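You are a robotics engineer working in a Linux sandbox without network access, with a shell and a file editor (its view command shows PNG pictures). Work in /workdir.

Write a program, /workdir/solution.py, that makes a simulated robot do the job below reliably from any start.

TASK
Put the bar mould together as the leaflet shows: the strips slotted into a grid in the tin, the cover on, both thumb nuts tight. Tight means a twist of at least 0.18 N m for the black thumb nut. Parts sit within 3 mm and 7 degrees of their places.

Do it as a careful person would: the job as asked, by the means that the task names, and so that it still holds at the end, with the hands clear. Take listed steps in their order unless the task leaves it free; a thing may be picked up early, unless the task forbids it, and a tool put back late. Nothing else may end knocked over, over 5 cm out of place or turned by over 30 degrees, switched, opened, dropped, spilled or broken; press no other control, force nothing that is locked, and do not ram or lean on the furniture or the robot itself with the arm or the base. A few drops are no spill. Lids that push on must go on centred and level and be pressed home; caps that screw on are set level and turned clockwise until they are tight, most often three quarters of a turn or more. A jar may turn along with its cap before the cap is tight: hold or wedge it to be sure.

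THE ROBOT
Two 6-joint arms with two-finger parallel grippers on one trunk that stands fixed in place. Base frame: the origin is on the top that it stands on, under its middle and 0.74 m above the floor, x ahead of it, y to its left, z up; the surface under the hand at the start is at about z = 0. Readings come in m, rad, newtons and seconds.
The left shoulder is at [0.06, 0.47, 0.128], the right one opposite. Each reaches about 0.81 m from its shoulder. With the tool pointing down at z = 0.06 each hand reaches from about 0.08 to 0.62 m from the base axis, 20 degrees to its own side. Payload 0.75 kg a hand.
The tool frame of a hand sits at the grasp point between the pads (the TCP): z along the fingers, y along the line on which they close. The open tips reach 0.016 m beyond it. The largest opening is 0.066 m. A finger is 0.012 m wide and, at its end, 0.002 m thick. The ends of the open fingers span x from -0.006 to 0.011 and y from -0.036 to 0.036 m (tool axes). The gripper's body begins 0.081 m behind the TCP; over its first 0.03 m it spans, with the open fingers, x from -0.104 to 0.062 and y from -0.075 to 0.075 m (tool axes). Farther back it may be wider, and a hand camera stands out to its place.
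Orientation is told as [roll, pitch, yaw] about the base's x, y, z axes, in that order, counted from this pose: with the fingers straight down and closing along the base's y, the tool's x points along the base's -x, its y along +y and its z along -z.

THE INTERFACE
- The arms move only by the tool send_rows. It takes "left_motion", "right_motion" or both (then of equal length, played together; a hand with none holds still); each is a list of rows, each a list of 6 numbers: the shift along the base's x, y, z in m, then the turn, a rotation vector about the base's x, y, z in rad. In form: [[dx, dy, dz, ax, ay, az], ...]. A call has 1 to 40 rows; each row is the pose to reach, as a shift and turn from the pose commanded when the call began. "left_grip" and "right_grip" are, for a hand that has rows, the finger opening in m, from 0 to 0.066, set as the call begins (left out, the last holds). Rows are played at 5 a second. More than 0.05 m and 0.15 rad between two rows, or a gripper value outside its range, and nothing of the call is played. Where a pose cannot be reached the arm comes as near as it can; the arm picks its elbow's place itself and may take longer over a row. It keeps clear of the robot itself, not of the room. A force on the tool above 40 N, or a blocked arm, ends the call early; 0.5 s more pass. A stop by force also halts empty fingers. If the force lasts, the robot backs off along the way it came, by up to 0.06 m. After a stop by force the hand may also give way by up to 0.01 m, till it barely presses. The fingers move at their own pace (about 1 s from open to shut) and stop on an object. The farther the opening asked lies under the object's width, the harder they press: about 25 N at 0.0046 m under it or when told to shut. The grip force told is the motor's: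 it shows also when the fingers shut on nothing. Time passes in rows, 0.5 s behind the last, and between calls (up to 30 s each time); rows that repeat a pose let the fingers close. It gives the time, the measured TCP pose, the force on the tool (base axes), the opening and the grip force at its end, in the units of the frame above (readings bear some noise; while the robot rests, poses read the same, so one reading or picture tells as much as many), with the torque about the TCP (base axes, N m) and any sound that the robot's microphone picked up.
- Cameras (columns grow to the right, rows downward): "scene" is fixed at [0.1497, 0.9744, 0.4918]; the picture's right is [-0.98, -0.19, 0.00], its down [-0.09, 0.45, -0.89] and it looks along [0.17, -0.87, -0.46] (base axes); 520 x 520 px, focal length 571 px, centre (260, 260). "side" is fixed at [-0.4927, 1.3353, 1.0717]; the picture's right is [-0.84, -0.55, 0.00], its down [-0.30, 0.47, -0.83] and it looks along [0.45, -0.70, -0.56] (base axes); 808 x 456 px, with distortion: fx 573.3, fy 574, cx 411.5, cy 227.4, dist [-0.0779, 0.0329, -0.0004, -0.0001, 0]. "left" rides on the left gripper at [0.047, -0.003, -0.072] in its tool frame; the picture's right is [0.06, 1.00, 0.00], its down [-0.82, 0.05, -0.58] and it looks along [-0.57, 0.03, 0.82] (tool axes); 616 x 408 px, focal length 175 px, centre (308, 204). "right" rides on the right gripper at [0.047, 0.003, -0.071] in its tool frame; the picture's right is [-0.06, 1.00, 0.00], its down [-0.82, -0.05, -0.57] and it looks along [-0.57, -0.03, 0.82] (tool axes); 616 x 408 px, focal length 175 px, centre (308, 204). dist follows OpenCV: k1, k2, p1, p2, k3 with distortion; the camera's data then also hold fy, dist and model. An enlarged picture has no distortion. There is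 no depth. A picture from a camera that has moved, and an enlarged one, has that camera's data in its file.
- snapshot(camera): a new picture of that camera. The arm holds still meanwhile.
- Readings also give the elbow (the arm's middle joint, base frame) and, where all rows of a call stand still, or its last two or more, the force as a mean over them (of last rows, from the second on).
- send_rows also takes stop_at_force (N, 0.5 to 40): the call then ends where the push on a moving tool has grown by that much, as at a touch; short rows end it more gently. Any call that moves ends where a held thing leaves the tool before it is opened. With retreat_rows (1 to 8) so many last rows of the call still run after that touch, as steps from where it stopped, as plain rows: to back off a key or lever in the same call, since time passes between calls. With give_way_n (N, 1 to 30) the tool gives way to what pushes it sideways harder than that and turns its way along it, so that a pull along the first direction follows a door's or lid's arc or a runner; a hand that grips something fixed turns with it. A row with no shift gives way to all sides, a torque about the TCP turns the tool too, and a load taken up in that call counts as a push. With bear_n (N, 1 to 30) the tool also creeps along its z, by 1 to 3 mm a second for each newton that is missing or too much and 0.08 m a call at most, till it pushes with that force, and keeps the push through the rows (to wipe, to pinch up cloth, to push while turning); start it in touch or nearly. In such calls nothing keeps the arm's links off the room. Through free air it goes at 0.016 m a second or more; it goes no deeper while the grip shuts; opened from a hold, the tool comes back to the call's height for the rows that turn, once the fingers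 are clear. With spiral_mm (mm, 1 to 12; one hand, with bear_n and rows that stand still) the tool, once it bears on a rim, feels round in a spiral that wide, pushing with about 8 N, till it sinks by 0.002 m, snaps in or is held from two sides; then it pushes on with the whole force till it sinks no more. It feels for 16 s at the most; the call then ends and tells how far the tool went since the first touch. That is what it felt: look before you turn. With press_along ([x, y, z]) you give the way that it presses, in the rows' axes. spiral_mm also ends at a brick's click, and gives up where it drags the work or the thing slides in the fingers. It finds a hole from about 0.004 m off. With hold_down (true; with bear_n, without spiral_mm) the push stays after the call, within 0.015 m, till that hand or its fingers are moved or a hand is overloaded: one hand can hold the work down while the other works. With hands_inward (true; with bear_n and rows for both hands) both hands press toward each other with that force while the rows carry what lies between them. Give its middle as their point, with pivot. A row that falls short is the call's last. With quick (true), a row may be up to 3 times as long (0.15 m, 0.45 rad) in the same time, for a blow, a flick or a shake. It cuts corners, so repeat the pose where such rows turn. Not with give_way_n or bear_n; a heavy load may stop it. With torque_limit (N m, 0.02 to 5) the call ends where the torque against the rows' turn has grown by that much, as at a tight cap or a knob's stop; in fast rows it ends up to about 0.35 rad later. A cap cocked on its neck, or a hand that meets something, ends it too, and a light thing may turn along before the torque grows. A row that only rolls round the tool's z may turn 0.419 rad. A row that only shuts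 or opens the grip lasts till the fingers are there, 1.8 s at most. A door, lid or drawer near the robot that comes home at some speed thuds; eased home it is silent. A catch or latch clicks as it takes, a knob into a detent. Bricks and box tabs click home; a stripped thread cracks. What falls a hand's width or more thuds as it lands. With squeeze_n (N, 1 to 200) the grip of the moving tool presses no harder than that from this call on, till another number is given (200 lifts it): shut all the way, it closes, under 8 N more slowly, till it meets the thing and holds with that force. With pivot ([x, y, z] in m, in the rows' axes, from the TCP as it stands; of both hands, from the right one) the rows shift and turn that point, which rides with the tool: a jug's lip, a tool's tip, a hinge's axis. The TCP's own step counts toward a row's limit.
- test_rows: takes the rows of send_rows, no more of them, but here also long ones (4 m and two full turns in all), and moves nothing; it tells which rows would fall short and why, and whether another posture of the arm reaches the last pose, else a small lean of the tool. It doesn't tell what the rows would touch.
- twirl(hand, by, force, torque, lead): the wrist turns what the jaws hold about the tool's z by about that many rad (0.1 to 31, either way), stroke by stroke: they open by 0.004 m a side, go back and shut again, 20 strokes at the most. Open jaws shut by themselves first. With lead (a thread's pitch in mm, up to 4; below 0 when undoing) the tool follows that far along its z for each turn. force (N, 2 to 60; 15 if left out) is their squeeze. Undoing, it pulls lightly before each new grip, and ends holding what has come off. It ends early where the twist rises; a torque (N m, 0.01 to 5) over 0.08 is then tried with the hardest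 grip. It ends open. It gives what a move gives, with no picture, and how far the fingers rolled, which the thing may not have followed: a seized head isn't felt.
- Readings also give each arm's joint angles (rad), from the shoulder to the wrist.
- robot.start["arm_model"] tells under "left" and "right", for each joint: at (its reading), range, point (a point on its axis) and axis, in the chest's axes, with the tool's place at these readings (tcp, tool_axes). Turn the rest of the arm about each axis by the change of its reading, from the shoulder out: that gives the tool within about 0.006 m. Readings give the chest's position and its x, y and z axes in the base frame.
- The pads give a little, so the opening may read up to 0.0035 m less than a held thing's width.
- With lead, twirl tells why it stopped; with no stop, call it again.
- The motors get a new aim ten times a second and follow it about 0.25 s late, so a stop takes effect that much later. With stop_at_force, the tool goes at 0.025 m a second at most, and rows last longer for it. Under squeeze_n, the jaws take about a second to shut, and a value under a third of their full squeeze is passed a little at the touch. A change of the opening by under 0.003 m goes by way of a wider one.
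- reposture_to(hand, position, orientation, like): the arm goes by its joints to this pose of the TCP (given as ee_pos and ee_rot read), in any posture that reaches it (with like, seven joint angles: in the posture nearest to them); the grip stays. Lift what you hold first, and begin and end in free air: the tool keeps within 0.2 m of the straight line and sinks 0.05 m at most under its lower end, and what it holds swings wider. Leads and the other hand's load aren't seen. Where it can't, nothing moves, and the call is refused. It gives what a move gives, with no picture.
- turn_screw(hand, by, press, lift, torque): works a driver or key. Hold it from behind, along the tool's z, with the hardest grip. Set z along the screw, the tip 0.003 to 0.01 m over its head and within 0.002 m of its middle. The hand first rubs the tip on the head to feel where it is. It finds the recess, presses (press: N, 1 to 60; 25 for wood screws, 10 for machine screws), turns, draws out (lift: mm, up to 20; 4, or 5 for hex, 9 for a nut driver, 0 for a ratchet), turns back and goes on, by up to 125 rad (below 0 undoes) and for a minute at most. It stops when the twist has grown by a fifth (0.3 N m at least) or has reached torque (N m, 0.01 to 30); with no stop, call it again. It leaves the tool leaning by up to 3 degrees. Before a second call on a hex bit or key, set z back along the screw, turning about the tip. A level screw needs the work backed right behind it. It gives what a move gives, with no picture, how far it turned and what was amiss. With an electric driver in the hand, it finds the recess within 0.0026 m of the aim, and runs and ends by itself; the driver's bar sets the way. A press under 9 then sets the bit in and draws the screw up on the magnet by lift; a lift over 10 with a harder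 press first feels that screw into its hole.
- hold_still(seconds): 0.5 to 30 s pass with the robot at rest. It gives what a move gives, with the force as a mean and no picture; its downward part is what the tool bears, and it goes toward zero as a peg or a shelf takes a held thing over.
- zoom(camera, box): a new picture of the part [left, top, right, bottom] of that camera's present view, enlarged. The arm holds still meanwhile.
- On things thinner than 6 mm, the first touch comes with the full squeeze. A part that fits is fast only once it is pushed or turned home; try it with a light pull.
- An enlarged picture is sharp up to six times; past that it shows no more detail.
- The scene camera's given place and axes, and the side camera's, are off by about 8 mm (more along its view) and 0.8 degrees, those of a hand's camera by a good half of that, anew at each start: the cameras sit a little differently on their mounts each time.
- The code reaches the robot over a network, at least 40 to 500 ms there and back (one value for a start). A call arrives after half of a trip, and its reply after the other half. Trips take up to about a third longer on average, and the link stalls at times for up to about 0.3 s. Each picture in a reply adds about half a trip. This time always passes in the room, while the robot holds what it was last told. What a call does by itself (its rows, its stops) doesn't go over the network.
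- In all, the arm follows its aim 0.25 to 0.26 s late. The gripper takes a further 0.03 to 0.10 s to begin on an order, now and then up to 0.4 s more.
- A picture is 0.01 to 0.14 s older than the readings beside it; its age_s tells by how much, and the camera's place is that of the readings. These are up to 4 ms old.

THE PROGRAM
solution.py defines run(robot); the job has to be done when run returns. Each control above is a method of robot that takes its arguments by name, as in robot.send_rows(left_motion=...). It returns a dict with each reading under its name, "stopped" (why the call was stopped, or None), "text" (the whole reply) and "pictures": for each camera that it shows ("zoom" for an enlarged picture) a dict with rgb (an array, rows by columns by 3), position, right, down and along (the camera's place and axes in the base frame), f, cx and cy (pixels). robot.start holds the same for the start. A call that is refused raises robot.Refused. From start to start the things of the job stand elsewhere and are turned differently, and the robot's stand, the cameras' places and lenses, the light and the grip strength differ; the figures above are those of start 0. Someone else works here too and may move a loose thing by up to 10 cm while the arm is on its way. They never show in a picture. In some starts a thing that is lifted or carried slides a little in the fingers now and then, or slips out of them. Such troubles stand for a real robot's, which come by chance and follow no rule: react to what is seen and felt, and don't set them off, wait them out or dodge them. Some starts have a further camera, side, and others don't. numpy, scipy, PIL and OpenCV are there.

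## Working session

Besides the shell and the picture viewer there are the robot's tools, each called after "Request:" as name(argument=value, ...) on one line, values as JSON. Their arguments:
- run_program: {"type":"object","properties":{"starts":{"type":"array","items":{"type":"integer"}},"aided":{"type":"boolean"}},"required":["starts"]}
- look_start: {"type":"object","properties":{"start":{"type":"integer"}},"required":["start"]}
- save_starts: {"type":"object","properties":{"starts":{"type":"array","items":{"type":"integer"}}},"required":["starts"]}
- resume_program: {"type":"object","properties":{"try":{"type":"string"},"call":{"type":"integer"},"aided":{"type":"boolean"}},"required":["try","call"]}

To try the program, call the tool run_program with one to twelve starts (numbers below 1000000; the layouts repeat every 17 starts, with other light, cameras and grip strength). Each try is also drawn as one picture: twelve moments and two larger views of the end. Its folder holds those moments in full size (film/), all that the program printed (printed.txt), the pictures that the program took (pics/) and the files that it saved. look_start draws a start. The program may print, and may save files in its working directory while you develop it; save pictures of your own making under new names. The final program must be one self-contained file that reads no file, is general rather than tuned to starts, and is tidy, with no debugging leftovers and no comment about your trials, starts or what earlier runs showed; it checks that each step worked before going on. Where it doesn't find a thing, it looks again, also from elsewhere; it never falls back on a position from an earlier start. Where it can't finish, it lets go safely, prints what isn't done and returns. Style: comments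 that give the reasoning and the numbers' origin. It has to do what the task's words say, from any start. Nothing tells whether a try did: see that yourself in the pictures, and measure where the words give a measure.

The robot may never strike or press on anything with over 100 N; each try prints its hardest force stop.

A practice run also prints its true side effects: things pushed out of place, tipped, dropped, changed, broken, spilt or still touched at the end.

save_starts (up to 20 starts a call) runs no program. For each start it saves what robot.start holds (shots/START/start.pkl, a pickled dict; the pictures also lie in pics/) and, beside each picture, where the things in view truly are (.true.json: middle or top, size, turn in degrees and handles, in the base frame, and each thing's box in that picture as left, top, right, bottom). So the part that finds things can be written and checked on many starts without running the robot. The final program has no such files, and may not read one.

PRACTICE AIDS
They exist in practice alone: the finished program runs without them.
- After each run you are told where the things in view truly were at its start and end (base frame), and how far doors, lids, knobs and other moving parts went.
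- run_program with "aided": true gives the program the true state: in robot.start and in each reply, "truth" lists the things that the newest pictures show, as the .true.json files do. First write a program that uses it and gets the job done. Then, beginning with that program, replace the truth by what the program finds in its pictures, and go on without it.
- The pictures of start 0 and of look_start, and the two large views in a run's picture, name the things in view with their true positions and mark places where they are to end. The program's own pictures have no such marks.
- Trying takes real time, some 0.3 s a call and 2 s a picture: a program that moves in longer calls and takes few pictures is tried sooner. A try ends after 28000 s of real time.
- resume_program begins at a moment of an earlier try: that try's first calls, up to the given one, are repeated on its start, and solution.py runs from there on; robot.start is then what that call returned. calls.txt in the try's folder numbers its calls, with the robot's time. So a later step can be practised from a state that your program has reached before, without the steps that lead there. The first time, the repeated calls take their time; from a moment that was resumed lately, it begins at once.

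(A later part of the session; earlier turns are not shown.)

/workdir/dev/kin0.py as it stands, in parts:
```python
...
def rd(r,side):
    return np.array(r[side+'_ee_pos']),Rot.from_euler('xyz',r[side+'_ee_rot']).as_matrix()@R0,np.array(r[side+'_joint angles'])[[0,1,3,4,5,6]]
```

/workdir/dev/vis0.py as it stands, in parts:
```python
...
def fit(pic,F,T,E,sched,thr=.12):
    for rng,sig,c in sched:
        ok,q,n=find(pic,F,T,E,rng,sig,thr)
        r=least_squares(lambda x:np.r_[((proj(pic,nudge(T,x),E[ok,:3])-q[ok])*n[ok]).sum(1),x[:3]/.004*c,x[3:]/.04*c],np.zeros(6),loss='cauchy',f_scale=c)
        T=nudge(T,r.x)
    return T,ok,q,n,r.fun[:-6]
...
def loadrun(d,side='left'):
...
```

View /workdir/tmp/a.png

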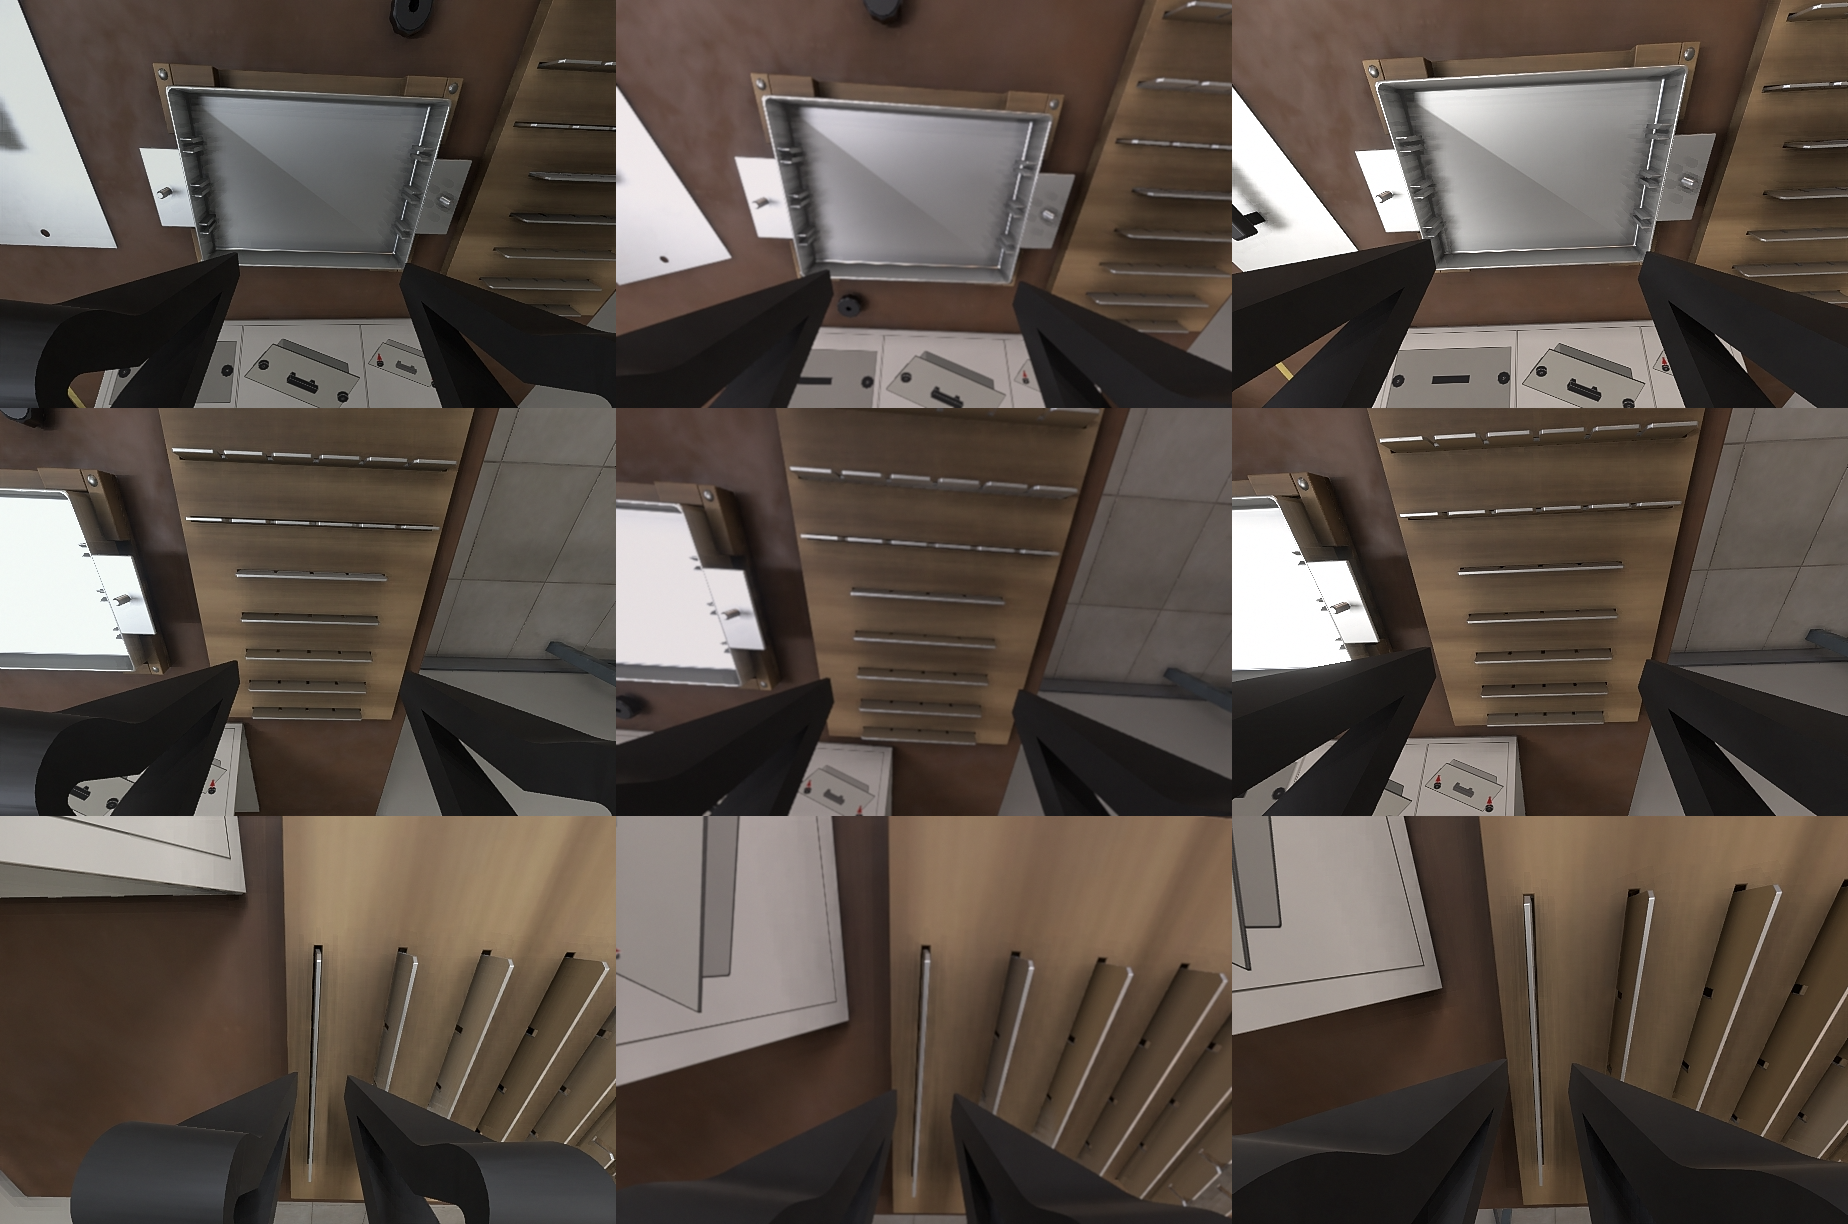

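```bash
cd /workdir; mkdir -p src; cat > src/10_base.py <<'EOF'
"""Put the bar mould together: 3 long strips, 5 short strips, the cover, 2 thumb nuts."""
import cv2
import numpy as np
from scipy import ndimage
from scipy.spatial.transform import Rotation

MM = 0.001
DEG = np.pi / 180
inv = np.linalg.inv
norm = np.linalg.norm


class Trouble(Exception):
    """A step did not work; the text says which."""


# ---------------------------------------------------------------- poses (4 x 4 matrices)

FINGERS_DOWN = np.diag([-1.0, 1.0, -1.0])


def spin(vector):
    return cv2.Rodrigues(np.asarray(vector, float))[0]


def rotvec(matrix):
    return Rotation.from_matrix(matrix).as_rotvec()


def frame(position=(0, 0, 0), axes=np.eye(3)):
    pose = np.eye(4)
    pose[:3, :3], pose[:3, 3] = axes, position
    return pose


def upright(position, yaw=0.0):
    return frame(position, spin([0, 0, yaw]))


def hand_pose(position, yaw=0.0, lean=0.0):
    """Fingers down, the camera on the -x side at yaw 0; a lean brings it over the fingers."""
    return frame(position, spin([0, 0, yaw]) @ spin([0, lean, 0]) @ FINGERS_DOWN)


def twist(step):
    return frame(step[:3], spin(step[3:]))


def untwist(pose):
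    return np.r_[pose[:3, 3], rotvec(pose[:3, :3])]


def shifted(pose, step):
    """The pose moved along, and turned on the spot about, the base's axes."""
    turn = spin(step[3:]) if len(step) == 6 else np.eye(3)
    return frame(pose[:3, 3] + step[:3], turn @ pose[:3, :3])


def raised(pose, height):
    return shifted(pose, [0, 0, height])


def gap(start, end):
    """The step for which shifted(start, step) is end."""
    return np.r_[end[:3, 3] - start[:3, 3], rotvec(end[:3, :3] @ start[:3, :3].T)]


def carry(pose, points):
    return np.asarray(points, float) @ pose[:3, :3].T + pose[:3, 3]


def heading(pose):
    return np.arctan2(pose[1, 0], pose[0, 0])


def wrapped(angle):
    return (angle + np.pi) % (2 * np.pi) - np.pi


EOF
cat > src/30_edges.py <<'EOF'
# ---------------------------------------------------------------- fitting edges in a picture

# How an edge looks, going outward across it.
METAL = 0    # grey metal, then brown table or wood
DARK = 1     # black plastic, then anything lighter
BAR = 2      # the middle of a strip's top face: a light bar between darker sides
CREASE = 3   # any change of shade, as where a strip's top face meets a chamfer


def line(start, end, outward, kind, spacing=3 * MM):
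    """Points on a straight edge, as rows of position, tangent, outward direction and kind."""
    start, end = np.asarray(start, float), np.asarray(end, float)
    length = norm(end - start)
    count = max(round(length / spacing), 1)
    return np.array([[*(start + (end - start) * (i + 0.5) / count), *((end - start) / length),
                      *outward, kind] for i in range(count)])


def circle(centre, radius, kind, count, outward=1):
    angles = np.arange(count) * 2 * np.pi / count
    return np.array([[*(centre + radius * np.array([c, s, 0])), -s, c, 0,
                      outward * c, outward * s, 0, kind]
                     for c, s in zip(np.cos(angles), np.sin(angles))])


def placed(pose, edges):
    axes = pose[:3, :3].T
    return np.c_[carry(pose, edges[:, :3]), edges[:, 3:6] @ axes, edges[:, 6:9] @ axes, edges[:, 9]]


class Picture:
    """One or more enlargements from one camera pose, joined at the scale of the first."""

    def __init__(self, tiles):
        self.f = tiles[0]["f"]
        spans = []
        for tile in tiles:
            scale = self.f / tile["f"]
            low = -np.array([tile["cx"], tile["cy"]]) * scale
            spans.append((low, low + np.array(tile["rgb"].shape[1::-1]) * scale, scale))
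        origin = np.min([low for low, _, _ in spans], axis=0)
        self.size = np.round(np.max([high for _, high, _ in spans], axis=0) - origin).astype(int)
        self.centre = -origin - 0.5     # cx and cy count from the first pixel's corner
        self.rgb = np.zeros((self.size[1], self.size[0], 3), np.float32)
        for tile, (low, high, scale) in zip(tiles, spans):
            x, y = low - origin + (scale - 1) / 2
            warped = cv2.warpAffine(tile["rgb"], np.array([[scale, 0, x], [0, scale, y]]),
                                    tuple(map(int, self.size)), borderMode=cv2.BORDER_REPLICATE)
            (left, top), (right, bottom) = np.round([low - origin, high - origin]).astype(int)
            self.rgb[top:bottom, left:right] = warped[top:bottom, left:right]

    def project(self, points):
        """Pixels of points in the camera's frame; those behind it land far outside."""
        depth = points[..., 2:]
        return np.where(depth > 5 * MM, points[..., :2] / np.maximum(depth, MM) * self.f, 1e4) \
            + self.centre

    def inside(self, pixels, margin=3):
        return np.all((pixels > margin) & (pixels < self.size - 1 - margin), axis=-1)

    def colours(self, pixels):
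        pixels = pixels.astype(np.float32)
        return cv2.remap(self.rgb, pixels[..., 0], pixels[..., 1], cv2.INTER_LINEAR,
                         borderMode=cv2.BORDER_REPLICATE)


def redness(rgb):
    """Near 0 on metal, 0.25 to 0.7 on the table and on wood; the 12 damps the grain."""
    return np.log((rgb[..., 0] + 12) / (rgb[..., 2] + 12))


class Sighting:
    """A model's edges as a pose puts them into a picture, and the evidence across each."""

    STEP = 0.5   # pixels between samples across an edge

    def __init__(self, picture, edges, pose):
        seen = placed(pose, edges)
        pixels = picture.project(seen[:, :3])
        self.index = np.flatnonzero(picture.inside(pixels))
        self.picture, self.pixels = picture, pixels[self.index]
        edges, seen = edges[self.index], seen[self.index]
        self.kind = edges[:, 9]
        points = seen[:, :3]
        along = picture.project(points + 0.1 * MM * seen[:, 3:6]) - self.pixels
        self.along = along / (norm(along, axis=1)[:, None] + 1e-12)
        across = self.along[:, ::-1] * [-1, 1]
        outward = ((picture.project(points + 0.1 * MM * seen[:, 6:9]) - self.pixels) * across).sum(1)
        self.across = across * np.where(outward < 0, -1, 1)[:, None]
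        self.half_bar = np.maximum(np.abs(outward) / (0.1 * MM) * STRIP_THICK / 2, 1.2)
        # Pixels across the edge for each metre and radian of a twist of the model.
        push = np.c_[self.across, -(self.across * points[:, :2]).sum(1) / points[:, 2]]
        push = push * picture.f / points[:, 2:] @ pose[:3, :3]
        self.jacobian = np.c_[push, np.cross(edges[:, :3], push)]

    def scan(self, reach):
        """Rate each place within reach pixels from 0 to 1, and find the peaks' exact places."""
        half = int((reach + self.half_bar.max() + 4) / self.STEP)
        self.offsets = np.arange(-half, half + 1) * self.STEP
        grid = self.pixels[:, None] + self.across[:, None] * self.offsets[:, None]
        # Average along the edge, but stay on the strip's narrow top face at a crease.
        width = np.where(self.kind == CREASE, 0.35, 1.0)[:, None] * self.along
        rgb = np.mean([self.picture.colours(grid + k * width[:, None]) for k in range(-2, 3)], 0)
        light = rgb.mean(2)
        rows, columns = np.indices(light.shape)

        def slope(values):   # a step of 1, blurred by one pixel, gives 1
            return ndimage.gaussian_filter1d(values, 2, axis=1, order=1, mode="nearest") * 5

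        def beside(values, pixels):
            return ndimage.map_coordinates(values, [rows, columns + pixels / self.STEP],
                                           order=1, mode="nearest")

        # Ratios tell edges apart in any light; differences place them without a bias.
        within, half_bar = beside(light, -2.0), self.half_bar[:, None]
        blue = slope(rgb[..., 2])
        ratio = slope(np.log(rgb[..., 2] + 20))
        red = rgb[..., 0]
        rating = {METAL: slope(redness(rgb)) / 0.25 * (within > 55),
                  DARK: slope(np.log(red + 20)) / 0.3 * (within < 95),
                  BAR: np.minimum(beside(ratio, -half_bar), -beside(ratio, half_bar)) / 0.25,
                  CREASE: np.abs(ratio) / 0.15}
        sharp = {METAL: slope(red) - 1.3 * blue, DARK: slope(red),
                 BAR: beside(blue, -half_bar) - beside(blue, half_bar), CREASE: np.abs(blue)}
        which = [(self.kind == kind)[:, None] for kind in rating]
        rating, sharp = np.select(which, list(rating.values())), np.select(which, list(sharp.values()))
        self.rating = np.tanh(np.maximum(rating, 0)) * self.picture.inside(grid, 2)
        before, after = np.roll(sharp, 1, 1), np.roll(sharp, -1, 1)
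        peak = (sharp > before) & (sharp >= after) & (sharp > 0)
        self.peaks = peak * ndimage.maximum_filter1d(self.rating, 5, axis=1)
        self.places = self.offsets + self.STEP / 2 * (before - after) \
            / np.minimum(before - 2 * sharp + after, -1e-6)

    def scores(self, twists, blur):
        """Total rating that each of these twists would reach, forgiving blur pixels."""
        size = 2 * int(blur / self.STEP) + 1
        rating = ndimage.uniform_filter1d(ndimage.maximum_filter1d(self.rating, size, axis=1),
                                          size, axis=1)
        columns = np.round((twists @ self.jacobian.T - self.offsets[0]) / self.STEP).astype(int)
        columns = np.clip(columns, 0, len(self.offsets) - 1)
        weight = np.where(self.kind == CREASE, 3.0, 1.0)
        return rating[np.arange(len(rating)), columns] @ weight

    def nearest(self, window):
        """For each point the offset of the best peak near it, and whether there is one."""
        merit = self.peaks * np.exp(-0.5 * (self.offsets / window) ** 2)
        best, rows = merit.argmax(1), np.arange(len(merit))
        return self.places[rows, best], merit[rows, best] > 0.3


class Fit:
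    """The twist of a model that best explains a picture, given how far off it may be."""

    def __init__(self, picture, edges, pose, spread):
        self.twist, self.spread = np.zeros(6), spread
        self.good, self.shown = np.zeros(len(edges), bool), np.zeros(len(edges), bool)
        prior = inv(spread)
        if self.search(picture, edges, pose, spread, prior):
            self.refine(picture, edges, pose, prior)

    def search(self, picture, edges, pose, spread, prior):
        """Try a shrinking cloud of poses, so that the nearest wrong edge does not catch the fit."""
        random = np.random.default_rng(0)
        cloud = spread * 1.5 ** 2
        for _ in range(12):
            sighting = Sighting(picture, edges, pose @ twist(self.twist))
            if not len(sighting.index):
                return False
            jacobian = sighting.jacobian
            wander = np.sqrt(((jacobian @ cloud) * jacobian).sum(1))
            if np.percentile(wander, 95) < 0.7:
                break
            sighting.scan(min(3 * wander.max(), 90))
            steps = random.standard_normal((1500, 6)) @ np.linalg.cholesky(cloud).T
            tried = self.twist + steps
            merit = sighting.scores(steps, max(0.2 * np.median(wander), 0.5)) \
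                - 0.25 * ((tried @ prior) * tried).sum(1)
            best = tried[np.argsort(-merit)[:40]]
            self.twist = best.mean(0)
            cloud = np.cov(best.T) + 0.05 * cloud
        return True

    def refine(self, picture, edges, pose, prior):
        for window in (2.5, 2.0, 1.5, 1.5):
            sighting = Sighting(picture, edges, pose @ twist(self.twist))
            if not len(sighting.index):
                return
            sighting.scan(3 * window)
            offsets, found = sighting.nearest(window)
            jacobian, step = sighting.jacobian, np.zeros(6)
            # Neighbours on an edge share their errors, so each counts as good to 0.8 pixels only.
            trust = found / np.where(sighting.kind == CREASE, 0.5, 0.8) ** 2
            for _ in range(4):
                misfit = offsets - jacobian @ step
                weighted = jacobian.T * trust / (1 + (misfit / (0.4 * window)) ** 2)
                information = weighted @ jacobian + prior
                step = np.linalg.solve(information, weighted @ offsets - prior @ self.twist)
            self.twist = self.twist + step
        self.spread = inv(information)
        self.shown[sighting.index] = True
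        self.good[sighting.index] = found & (np.abs(misfit) < 1.0)


EOF
cat > src/20_parts.py <<'EOF'
# ---------------------------------------------------------------- the parts
STRIP_THICK = 2 * MM
EOF
cat > tmp/t.py <<'EOF'
import sys; sys.path.insert(0,'dev')
from vis0 import *
from kin0 import *
for st in (2,10,11):
    L,pics=loadrun(f'runs/005_start{st}');M=[]
    for pic in pics:
        p,R,q=rd(pic['read'],'left');M.append(np.r_[(pic['position']-p)@R,Rot.from_matrix(R.T@pic['T'][:3,:3]).as_rotvec()])
    M=np.array(M);print((np.median(M,0)*1000).round(1),(M.std(0)*1000).round(2))
print([k for k in pics[3]['reply']],pics[3]['reply']['text'], pics[0]['cx'],pics[0]['cy'],pics[0]['f'])
EOF
python3 tmp/t.py
```

```text
[  47.4   -2.8  -72.  -490.5 -461.  1459.1] [0.45 0.27 0.21 1.35 1.22 0.78]
[  47.3   -2.7  -72.  -489.9 -461.7 1459.8] [0.37 0.42 0.15 0.96 0.83 0.55]
[  47.5   -2.9  -71.9 -489.6 -461.6 1460.4] [0.31 0.41 0.16 1.41 0.96 0.74]
['stopped', 'text', '1.50 times; it has an f, cx and cy of its own', 'truth', 'pictures'] 1.50 times; it has an f, cx and cy of its own 308.0 306.0 263.1
```

```bash
cd /workdir; ls -la . src dev runs; cat src/10_base.py src/20_parts.py src/30_edges.py
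```

```text
.:
total 48
drwxr-xr-x  9 agent agent 4096 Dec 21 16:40 .
drwxr-xr-x 22 root  root  4096 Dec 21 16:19 ..
drwxr-xr-x  2 agent agent 4096 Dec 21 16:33 dev
-rw-r--r--  1 agent agent  774 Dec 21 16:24 mont.py
drwxr-xr-x  2 agent agent 4096 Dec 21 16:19 pics
drwxr-xr-x  8 agent agent 4096 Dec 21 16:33 runs
drwxr-xr-x 19 agent agent 4096 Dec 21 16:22 shots
-rw-r--r--  1 agent agent 3740 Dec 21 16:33 solution.py
drwxr-xr-x  2 agent agent 4096 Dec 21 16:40 src
drwxr-xr-x  3 agent agent 4096 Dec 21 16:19 start0
drwxr-xr-x  2 agent agent 4096 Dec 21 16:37 tmp

dev:
total 36
drwxr-xr-x 2 agent agent 4096 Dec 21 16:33 .
drwxr-xr-x 9 agent agent 4096 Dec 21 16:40 ..
-rw-r--r-- 1 agent agent 1512 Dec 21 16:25 ex1.py
-rw-r--r-- 1 agent agent 1525 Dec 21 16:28 ex2.py
-rw-r--r-- 1 agent agent 1214 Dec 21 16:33 ex3.py
-rw-r--r-- 1 agent agent 2526 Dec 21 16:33 ex_base.py
-rw-r--r-- 1 agent agent 1378 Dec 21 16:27 kin0.py
-rw-r--r-- 1 agent agent 6048 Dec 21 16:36 vis0.py

runs:
total 32
drwxr-xr-x 8 agent agent 4096 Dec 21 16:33 .
drwxr-xr-x 9 agent agent 4096 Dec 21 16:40 ..
drwxr-xr-x 4 agent agent 4096 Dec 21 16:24 002_start0
drwxr-xr-x 4 agent agent 4096 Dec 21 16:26 003_start1
drwxr-xr-x 4 agent agent 4096 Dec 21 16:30 004_start0
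drwxr-xr-x 4 agent agent 4096 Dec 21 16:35 005_start10
drwxr-xr-x 4 agent agent 4096 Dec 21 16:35 005_start11
drwxr-xr-x 4 agent agent 4096 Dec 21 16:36 005_start2

src:
total 28
drwxr-xr-x 2 agent agent  4096 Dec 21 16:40 .
drwxr-xr-x 9 agent agent  4096 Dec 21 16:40 ..
-rw-r--r-- 1 agent agent  1893 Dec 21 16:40 10_base.py
-rw-r--r-- 1 agent agent    98 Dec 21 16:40 20_parts.py
-rw-r--r-- 1 agent agent 10434 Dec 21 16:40 30_edges.py
"""Put the bar mould together: 3 long strips, 5 short strips, the cover, 2 thumb nuts."""
import cv2
import numpy as np
from scipy import ndimage
from scipy.spatial.transform import Rotation

MM = 0.001
DEG = np.pi / 180
inv = np.linalg.inv
norm = np.linalg.norm


class Trouble(Exception):
    """A step did not work; the text says which."""


# ---------------------------------------------------------------- poses (4 x 4 matrices)

FINGERS_DOWN = np.diag([-1.0, 1.0, -1.0])


def spin(vector):
    return cv2.Rodrigues(np.asarray(vector, float))[0]


def rotvec(matrix):
    return Rotation.from_matrix(matrix).as_rotvec()


def frame(position=(0, 0, 0), axes=np.eye(3)):
    pose = np.eye(4)
    pose[:3, :3], pose[:3, 3] = axes, position
    return pose


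def upright(position, yaw=0.0):
    return frame(position, spin([0, 0, yaw]))


def hand_pose(position, yaw=0.0, lean=0.0):
    """Fingers down, the camera on the -x side at yaw 0; a lean brings it over the fingers."""
    return frame(position, spin([0, 0, yaw]) @ spin([0, lean, 0]) @ FINGERS_DOWN)


def twist(step):
    return frame(step[:3], spin(step[3:]))


def untwist(pose):
    return np.r_[pose[:3, 3], rotvec(pose[:3, :3])]


def shifted(pose, step):
    """The pose moved along, and turned on the spot about, the base's axes."""
    turn = spin(step[3:]) if len(step) == 6 else np.eye(3)
    return frame(pose[:3, 3] + step[:3], turn @ pose[:3, :3])


def raised(pose, height):
    return shifted(pose, [0, 0, height])


def gap(start, end):
    """The step for which shifted(start, step) is end."""
    return np.r_[end[:3, 3] - start[:3, 3], rotvec(end[:3, :3] @ start[:3, :3].T)]


def carry(pose, points):
    return np.asarray(points, float) @ pose[:3, :3].T + pose[:3, 3]


def heading(pose):
    return np.arctan2(pose[1, 0], pose[0, 0])


def wrapped(angle):
    return (angle + np.pi) % (2 * np.pi) - np.pi


# ---------------------------------------------------------------- the parts
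STRIP_THICK = 2 * MM
# ---------------------------------------------------------------- fitting edges in a picture

# How an edge looks, going outward across it.
METAL = 0    # grey metal, then brown table or wood
DARK = 1     # black plastic, then anything lighter
BAR = 2      # the middle of a strip's top face: a light bar between darker sides
CREASE = 3   # any change of shade, as where a strip's top face meets a chamfer


def line(start, end, outward, kind, spacing=3 * MM):
    """Points on a straight edge, as rows of position, tangent, outward direction and kind."""
    start, end = np.asarray(start, float), np.asarray(end, float)
    length = norm(end - start)
    count = max(round(length / spacing), 1)
    return np.array([[*(start + (end - start) * (i + 0.5) / count), *((end - start) / length),
                      *outward, kind] for i in range(count)])


def circle(centre, radius, kind, count, outward=1):
    angles = np.arange(count) * 2 * np.pi / count
    return np.array([[*(centre + radius * np.array([c, s, 0])), -s, c, 0,
                      outward * c, outward * s, 0, kind]
                     for c, s in zip(np.cos(angles), np.sin(angles))])


def placed(pose, edges):
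    axes = pose[:3, :3].T
    return np.c_[carry(pose, edges[:, :3]), edges[:, 3:6] @ axes, edges[:, 6:9] @ axes, edges[:, 9]]


class Picture:
    """One or more enlargements from one camera pose, joined at the scale of the first."""

    def __init__(self, tiles):
        self.f = tiles[0]["f"]
        spans = []
        for tile in tiles:
            scale = self.f / tile["f"]
            low = -np.array([tile["cx"], tile["cy"]]) * scale
            spans.append((low, low + np.array(tile["rgb"].shape[1::-1]) * scale, scale))
        origin = np.min([low for low, _, _ in spans], axis=0)
        self.size = np.round(np.max([high for _, high, _ in spans], axis=0) - origin).astype(int)
        self.centre = -origin - 0.5     # cx and cy count from the first pixel's corner
        self.rgb = np.zeros((self.size[1], self.size[0], 3), np.float32)
        for tile, (low, high, scale) in zip(tiles, spans):
            x, y = low - origin + (scale - 1) / 2
            warped = cv2.warpAffine(tile["rgb"], np.array([[scale, 0, x], [0, scale, y]]),
                                    tuple(map(int, self.size)), borderMode=cv2.BORDER_REPLICATE)
            (left, top), (right, bottom) = np.round([low - origin, high - origin]).astype(int)
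            self.rgb[top:bottom, left:right] = warped[top:bottom, left:right]

    def project(self, points):
        """Pixels of points in the camera's frame; those behind it land far outside."""
        depth = points[..., 2:]
        return np.where(depth > 5 * MM, points[..., :2] / np.maximum(depth, MM) * self.f, 1e4) \
            + self.centre

    def inside(self, pixels, margin=3):
        return np.all((pixels > margin) & (pixels < self.size - 1 - margin), axis=-1)

    def colours(self, pixels):
        pixels = pixels.astype(np.float32)
        return cv2.remap(self.rgb, pixels[..., 0], pixels[..., 1], cv2.INTER_LINEAR,
                         borderMode=cv2.BORDER_REPLICATE)


def redness(rgb):
    """Near 0 on metal, 0.25 to 0.7 on the table and on wood; the 12 damps the grain."""
    return np.log((rgb[..., 0] + 12) / (rgb[..., 2] + 12))


class Sighting:
    """A model's edges as a pose puts them into a picture, and the evidence across each."""

    STEP = 0.5   # pixels between samples across an edge

    def __init__(self, picture, edges, pose):
        seen = placed(pose, edges)
        pixels = picture.project(seen[:, :3])
        self.index = np.flatnonzero(picture.inside(pixels))
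        self.picture, self.pixels = picture, pixels[self.index]
        edges, seen = edges[self.index], seen[self.index]
        self.kind = edges[:, 9]
        points = seen[:, :3]
        along = picture.project(points + 0.1 * MM * seen[:, 3:6]) - self.pixels
        self.along = along / (norm(along, axis=1)[:, None] + 1e-12)
        across = self.along[:, ::-1] * [-1, 1]
        outward = ((picture.project(points + 0.1 * MM * seen[:, 6:9]) - self.pixels) * across).sum(1)
        self.across = across * np.where(outward < 0, -1, 1)[:, None]
        self.half_bar = np.maximum(np.abs(outward) / (0.1 * MM) * STRIP_THICK / 2, 1.2)
        # Pixels across the edge for each metre and radian of a twist of the model.
        push = np.c_[self.across, -(self.across * points[:, :2]).sum(1) / points[:, 2]]
        push = push * picture.f / points[:, 2:] @ pose[:3, :3]
        self.jacobian = np.c_[push, np.cross(edges[:, :3], push)]

    def scan(self, reach):
        """Rate each place within reach pixels from 0 to 1, and find the peaks' exact places."""
        half = int((reach + self.half_bar.max() + 4) / self.STEP)
        self.offsets = np.arange(-half, half + 1) * self.STEP
        grid = self.pixels[:, None] + self.across[:, None] * self.offsets[:, None]
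        # Average along the edge, but stay on the strip's narrow top face at a crease.
        width = np.where(self.kind == CREASE, 0.35, 1.0)[:, None] * self.along
        rgb = np.mean([self.picture.colours(grid + k * width[:, None]) for k in range(-2, 3)], 0)
        light = rgb.mean(2)
        rows, columns = np.indices(light.shape)

        def slope(values):   # a step of 1, blurred by one pixel, gives 1
            return ndimage.gaussian_filter1d(values, 2, axis=1, order=1, mode="nearest") * 5

        def beside(values, pixels):
            return ndimage.map_coordinates(values, [rows, columns + pixels / self.STEP],
                                           order=1, mode="nearest")

        # Ratios tell edges apart in any light; differences place them without a bias.
        within, half_bar = beside(light, -2.0), self.half_bar[:, None]
        blue = slope(rgb[..., 2])
        ratio = slope(np.log(rgb[..., 2] + 20))
        red = rgb[..., 0]
        rating = {METAL: slope(redness(rgb)) / 0.25 * (within > 55),
                  DARK: slope(np.log(red + 20)) / 0.3 * (within < 95),
                  BAR: np.minimum(beside(ratio, -half_bar), -beside(ratio, half_bar)) / 0.25,
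                  CREASE: np.abs(ratio) / 0.15}
        sharp = {METAL: slope(red) - 1.3 * blue, DARK: slope(red),
                 BAR: beside(blue, -half_bar) - beside(blue, half_bar), CREASE: np.abs(blue)}
        which = [(self.kind == kind)[:, None] for kind in rating]
        rating, sharp = np.select(which, list(rating.values())), np.select(which, list(sharp.values()))
        self.rating = np.tanh(np.maximum(rating, 0)) * self.picture.inside(grid, 2)
        before, after = np.roll(sharp, 1, 1), np.roll(sharp, -1, 1)
        peak = (sharp > before) & (sharp >= after) & (sharp > 0)
        self.peaks = peak * ndimage.maximum_filter1d(self.rating, 5, axis=1)
        self.places = self.offsets + self.STEP / 2 * (before - after) \
            / np.minimum(before - 2 * sharp + after, -1e-6)

    def scores(self, twists, blur):
        """Total rating that each of these twists would reach, forgiving blur pixels."""
        size = 2 * int(blur / self.STEP) + 1
        rating = ndimage.uniform_filter1d(ndimage.maximum_filter1d(self.rating, size, axis=1),
                                          size, axis=1)
        columns = np.round((twists @ self.jacobian.T - self.offsets[0]) / self.STEP).astype(int)
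        columns = np.clip(columns, 0, len(self.offsets) - 1)
        weight = np.where(self.kind == CREASE, 3.0, 1.0)
        return rating[np.arange(len(rating)), columns] @ weight

    def nearest(self, window):
        """For each point the offset of the best peak near it, and whether there is one."""
        merit = self.peaks * np.exp(-0.5 * (self.offsets / window) ** 2)
        best, rows = merit.argmax(1), np.arange(len(merit))
        return self.places[rows, best], merit[rows, best] > 0.3


class Fit:
    """The twist of a model that best explains a picture, given how far off it may be."""

    def __init__(self, picture, edges, pose, spread):
        self.twist, self.spread = np.zeros(6), spread
        self.good, self.shown = np.zeros(len(edges), bool), np.zeros(len(edges), bool)
        prior = inv(spread)
        if self.search(picture, edges, pose, spread, prior):
            self.refine(picture, edges, pose, prior)

    def search(self, picture, edges, pose, spread, prior):
        """Try a shrinking cloud of poses, so that the nearest wrong edge does not catch the fit."""
        random = np.random.default_rng(0)
        cloud = spread * 1.5 ** 2
        for _ in range(12):
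            sighting = Sighting(picture, edges, pose @ twist(self.twist))
            if not len(sighting.index):
                return False
            jacobian = sighting.jacobian
            wander = np.sqrt(((jacobian @ cloud) * jacobian).sum(1))
            if np.percentile(wander, 95) < 0.7:
                break
            sighting.scan(min(3 * wander.max(), 90))
            steps = random.standard_normal((1500, 6)) @ np.linalg.cholesky(cloud).T
            tried = self.twist + steps
            merit = sighting.scores(steps, max(0.2 * np.median(wander), 0.5)) \
                - 0.25 * ((tried @ prior) * tried).sum(1)
            best = tried[np.argsort(-merit)[:40]]
            self.twist = best.mean(0)
            cloud = np.cov(best.T) + 0.05 * cloud
        return True

    def refine(self, picture, edges, pose, prior):
        for window in (2.5, 2.0, 1.5, 1.5):
            sighting = Sighting(picture, edges, pose @ twist(self.twist))
            if not len(sighting.index):
                return
            sighting.scan(3 * window)
            offsets, found = sighting.nearest(window)
            jacobian, step = sighting.jacobian, np.zeros(6)
            # Neighbours on an edge share their errors, so each counts as good to 0.8 pixels only.
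            trust = found / np.where(sighting.kind == CREASE, 0.5, 0.8) ** 2
            for _ in range(4):
                misfit = offsets - jacobian @ step
                weighted = jacobian.T * trust / (1 + (misfit / (0.4 * window)) ** 2)
                information = weighted @ jacobian + prior
                step = np.linalg.solve(information, weighted @ offsets - prior @ self.twist)
            self.twist = self.twist + step
        self.spread = inv(information)
        self.shown[sighting.index] = True
        self.good[sighting.index] = found & (np.abs(misfit) < 1.0)
```

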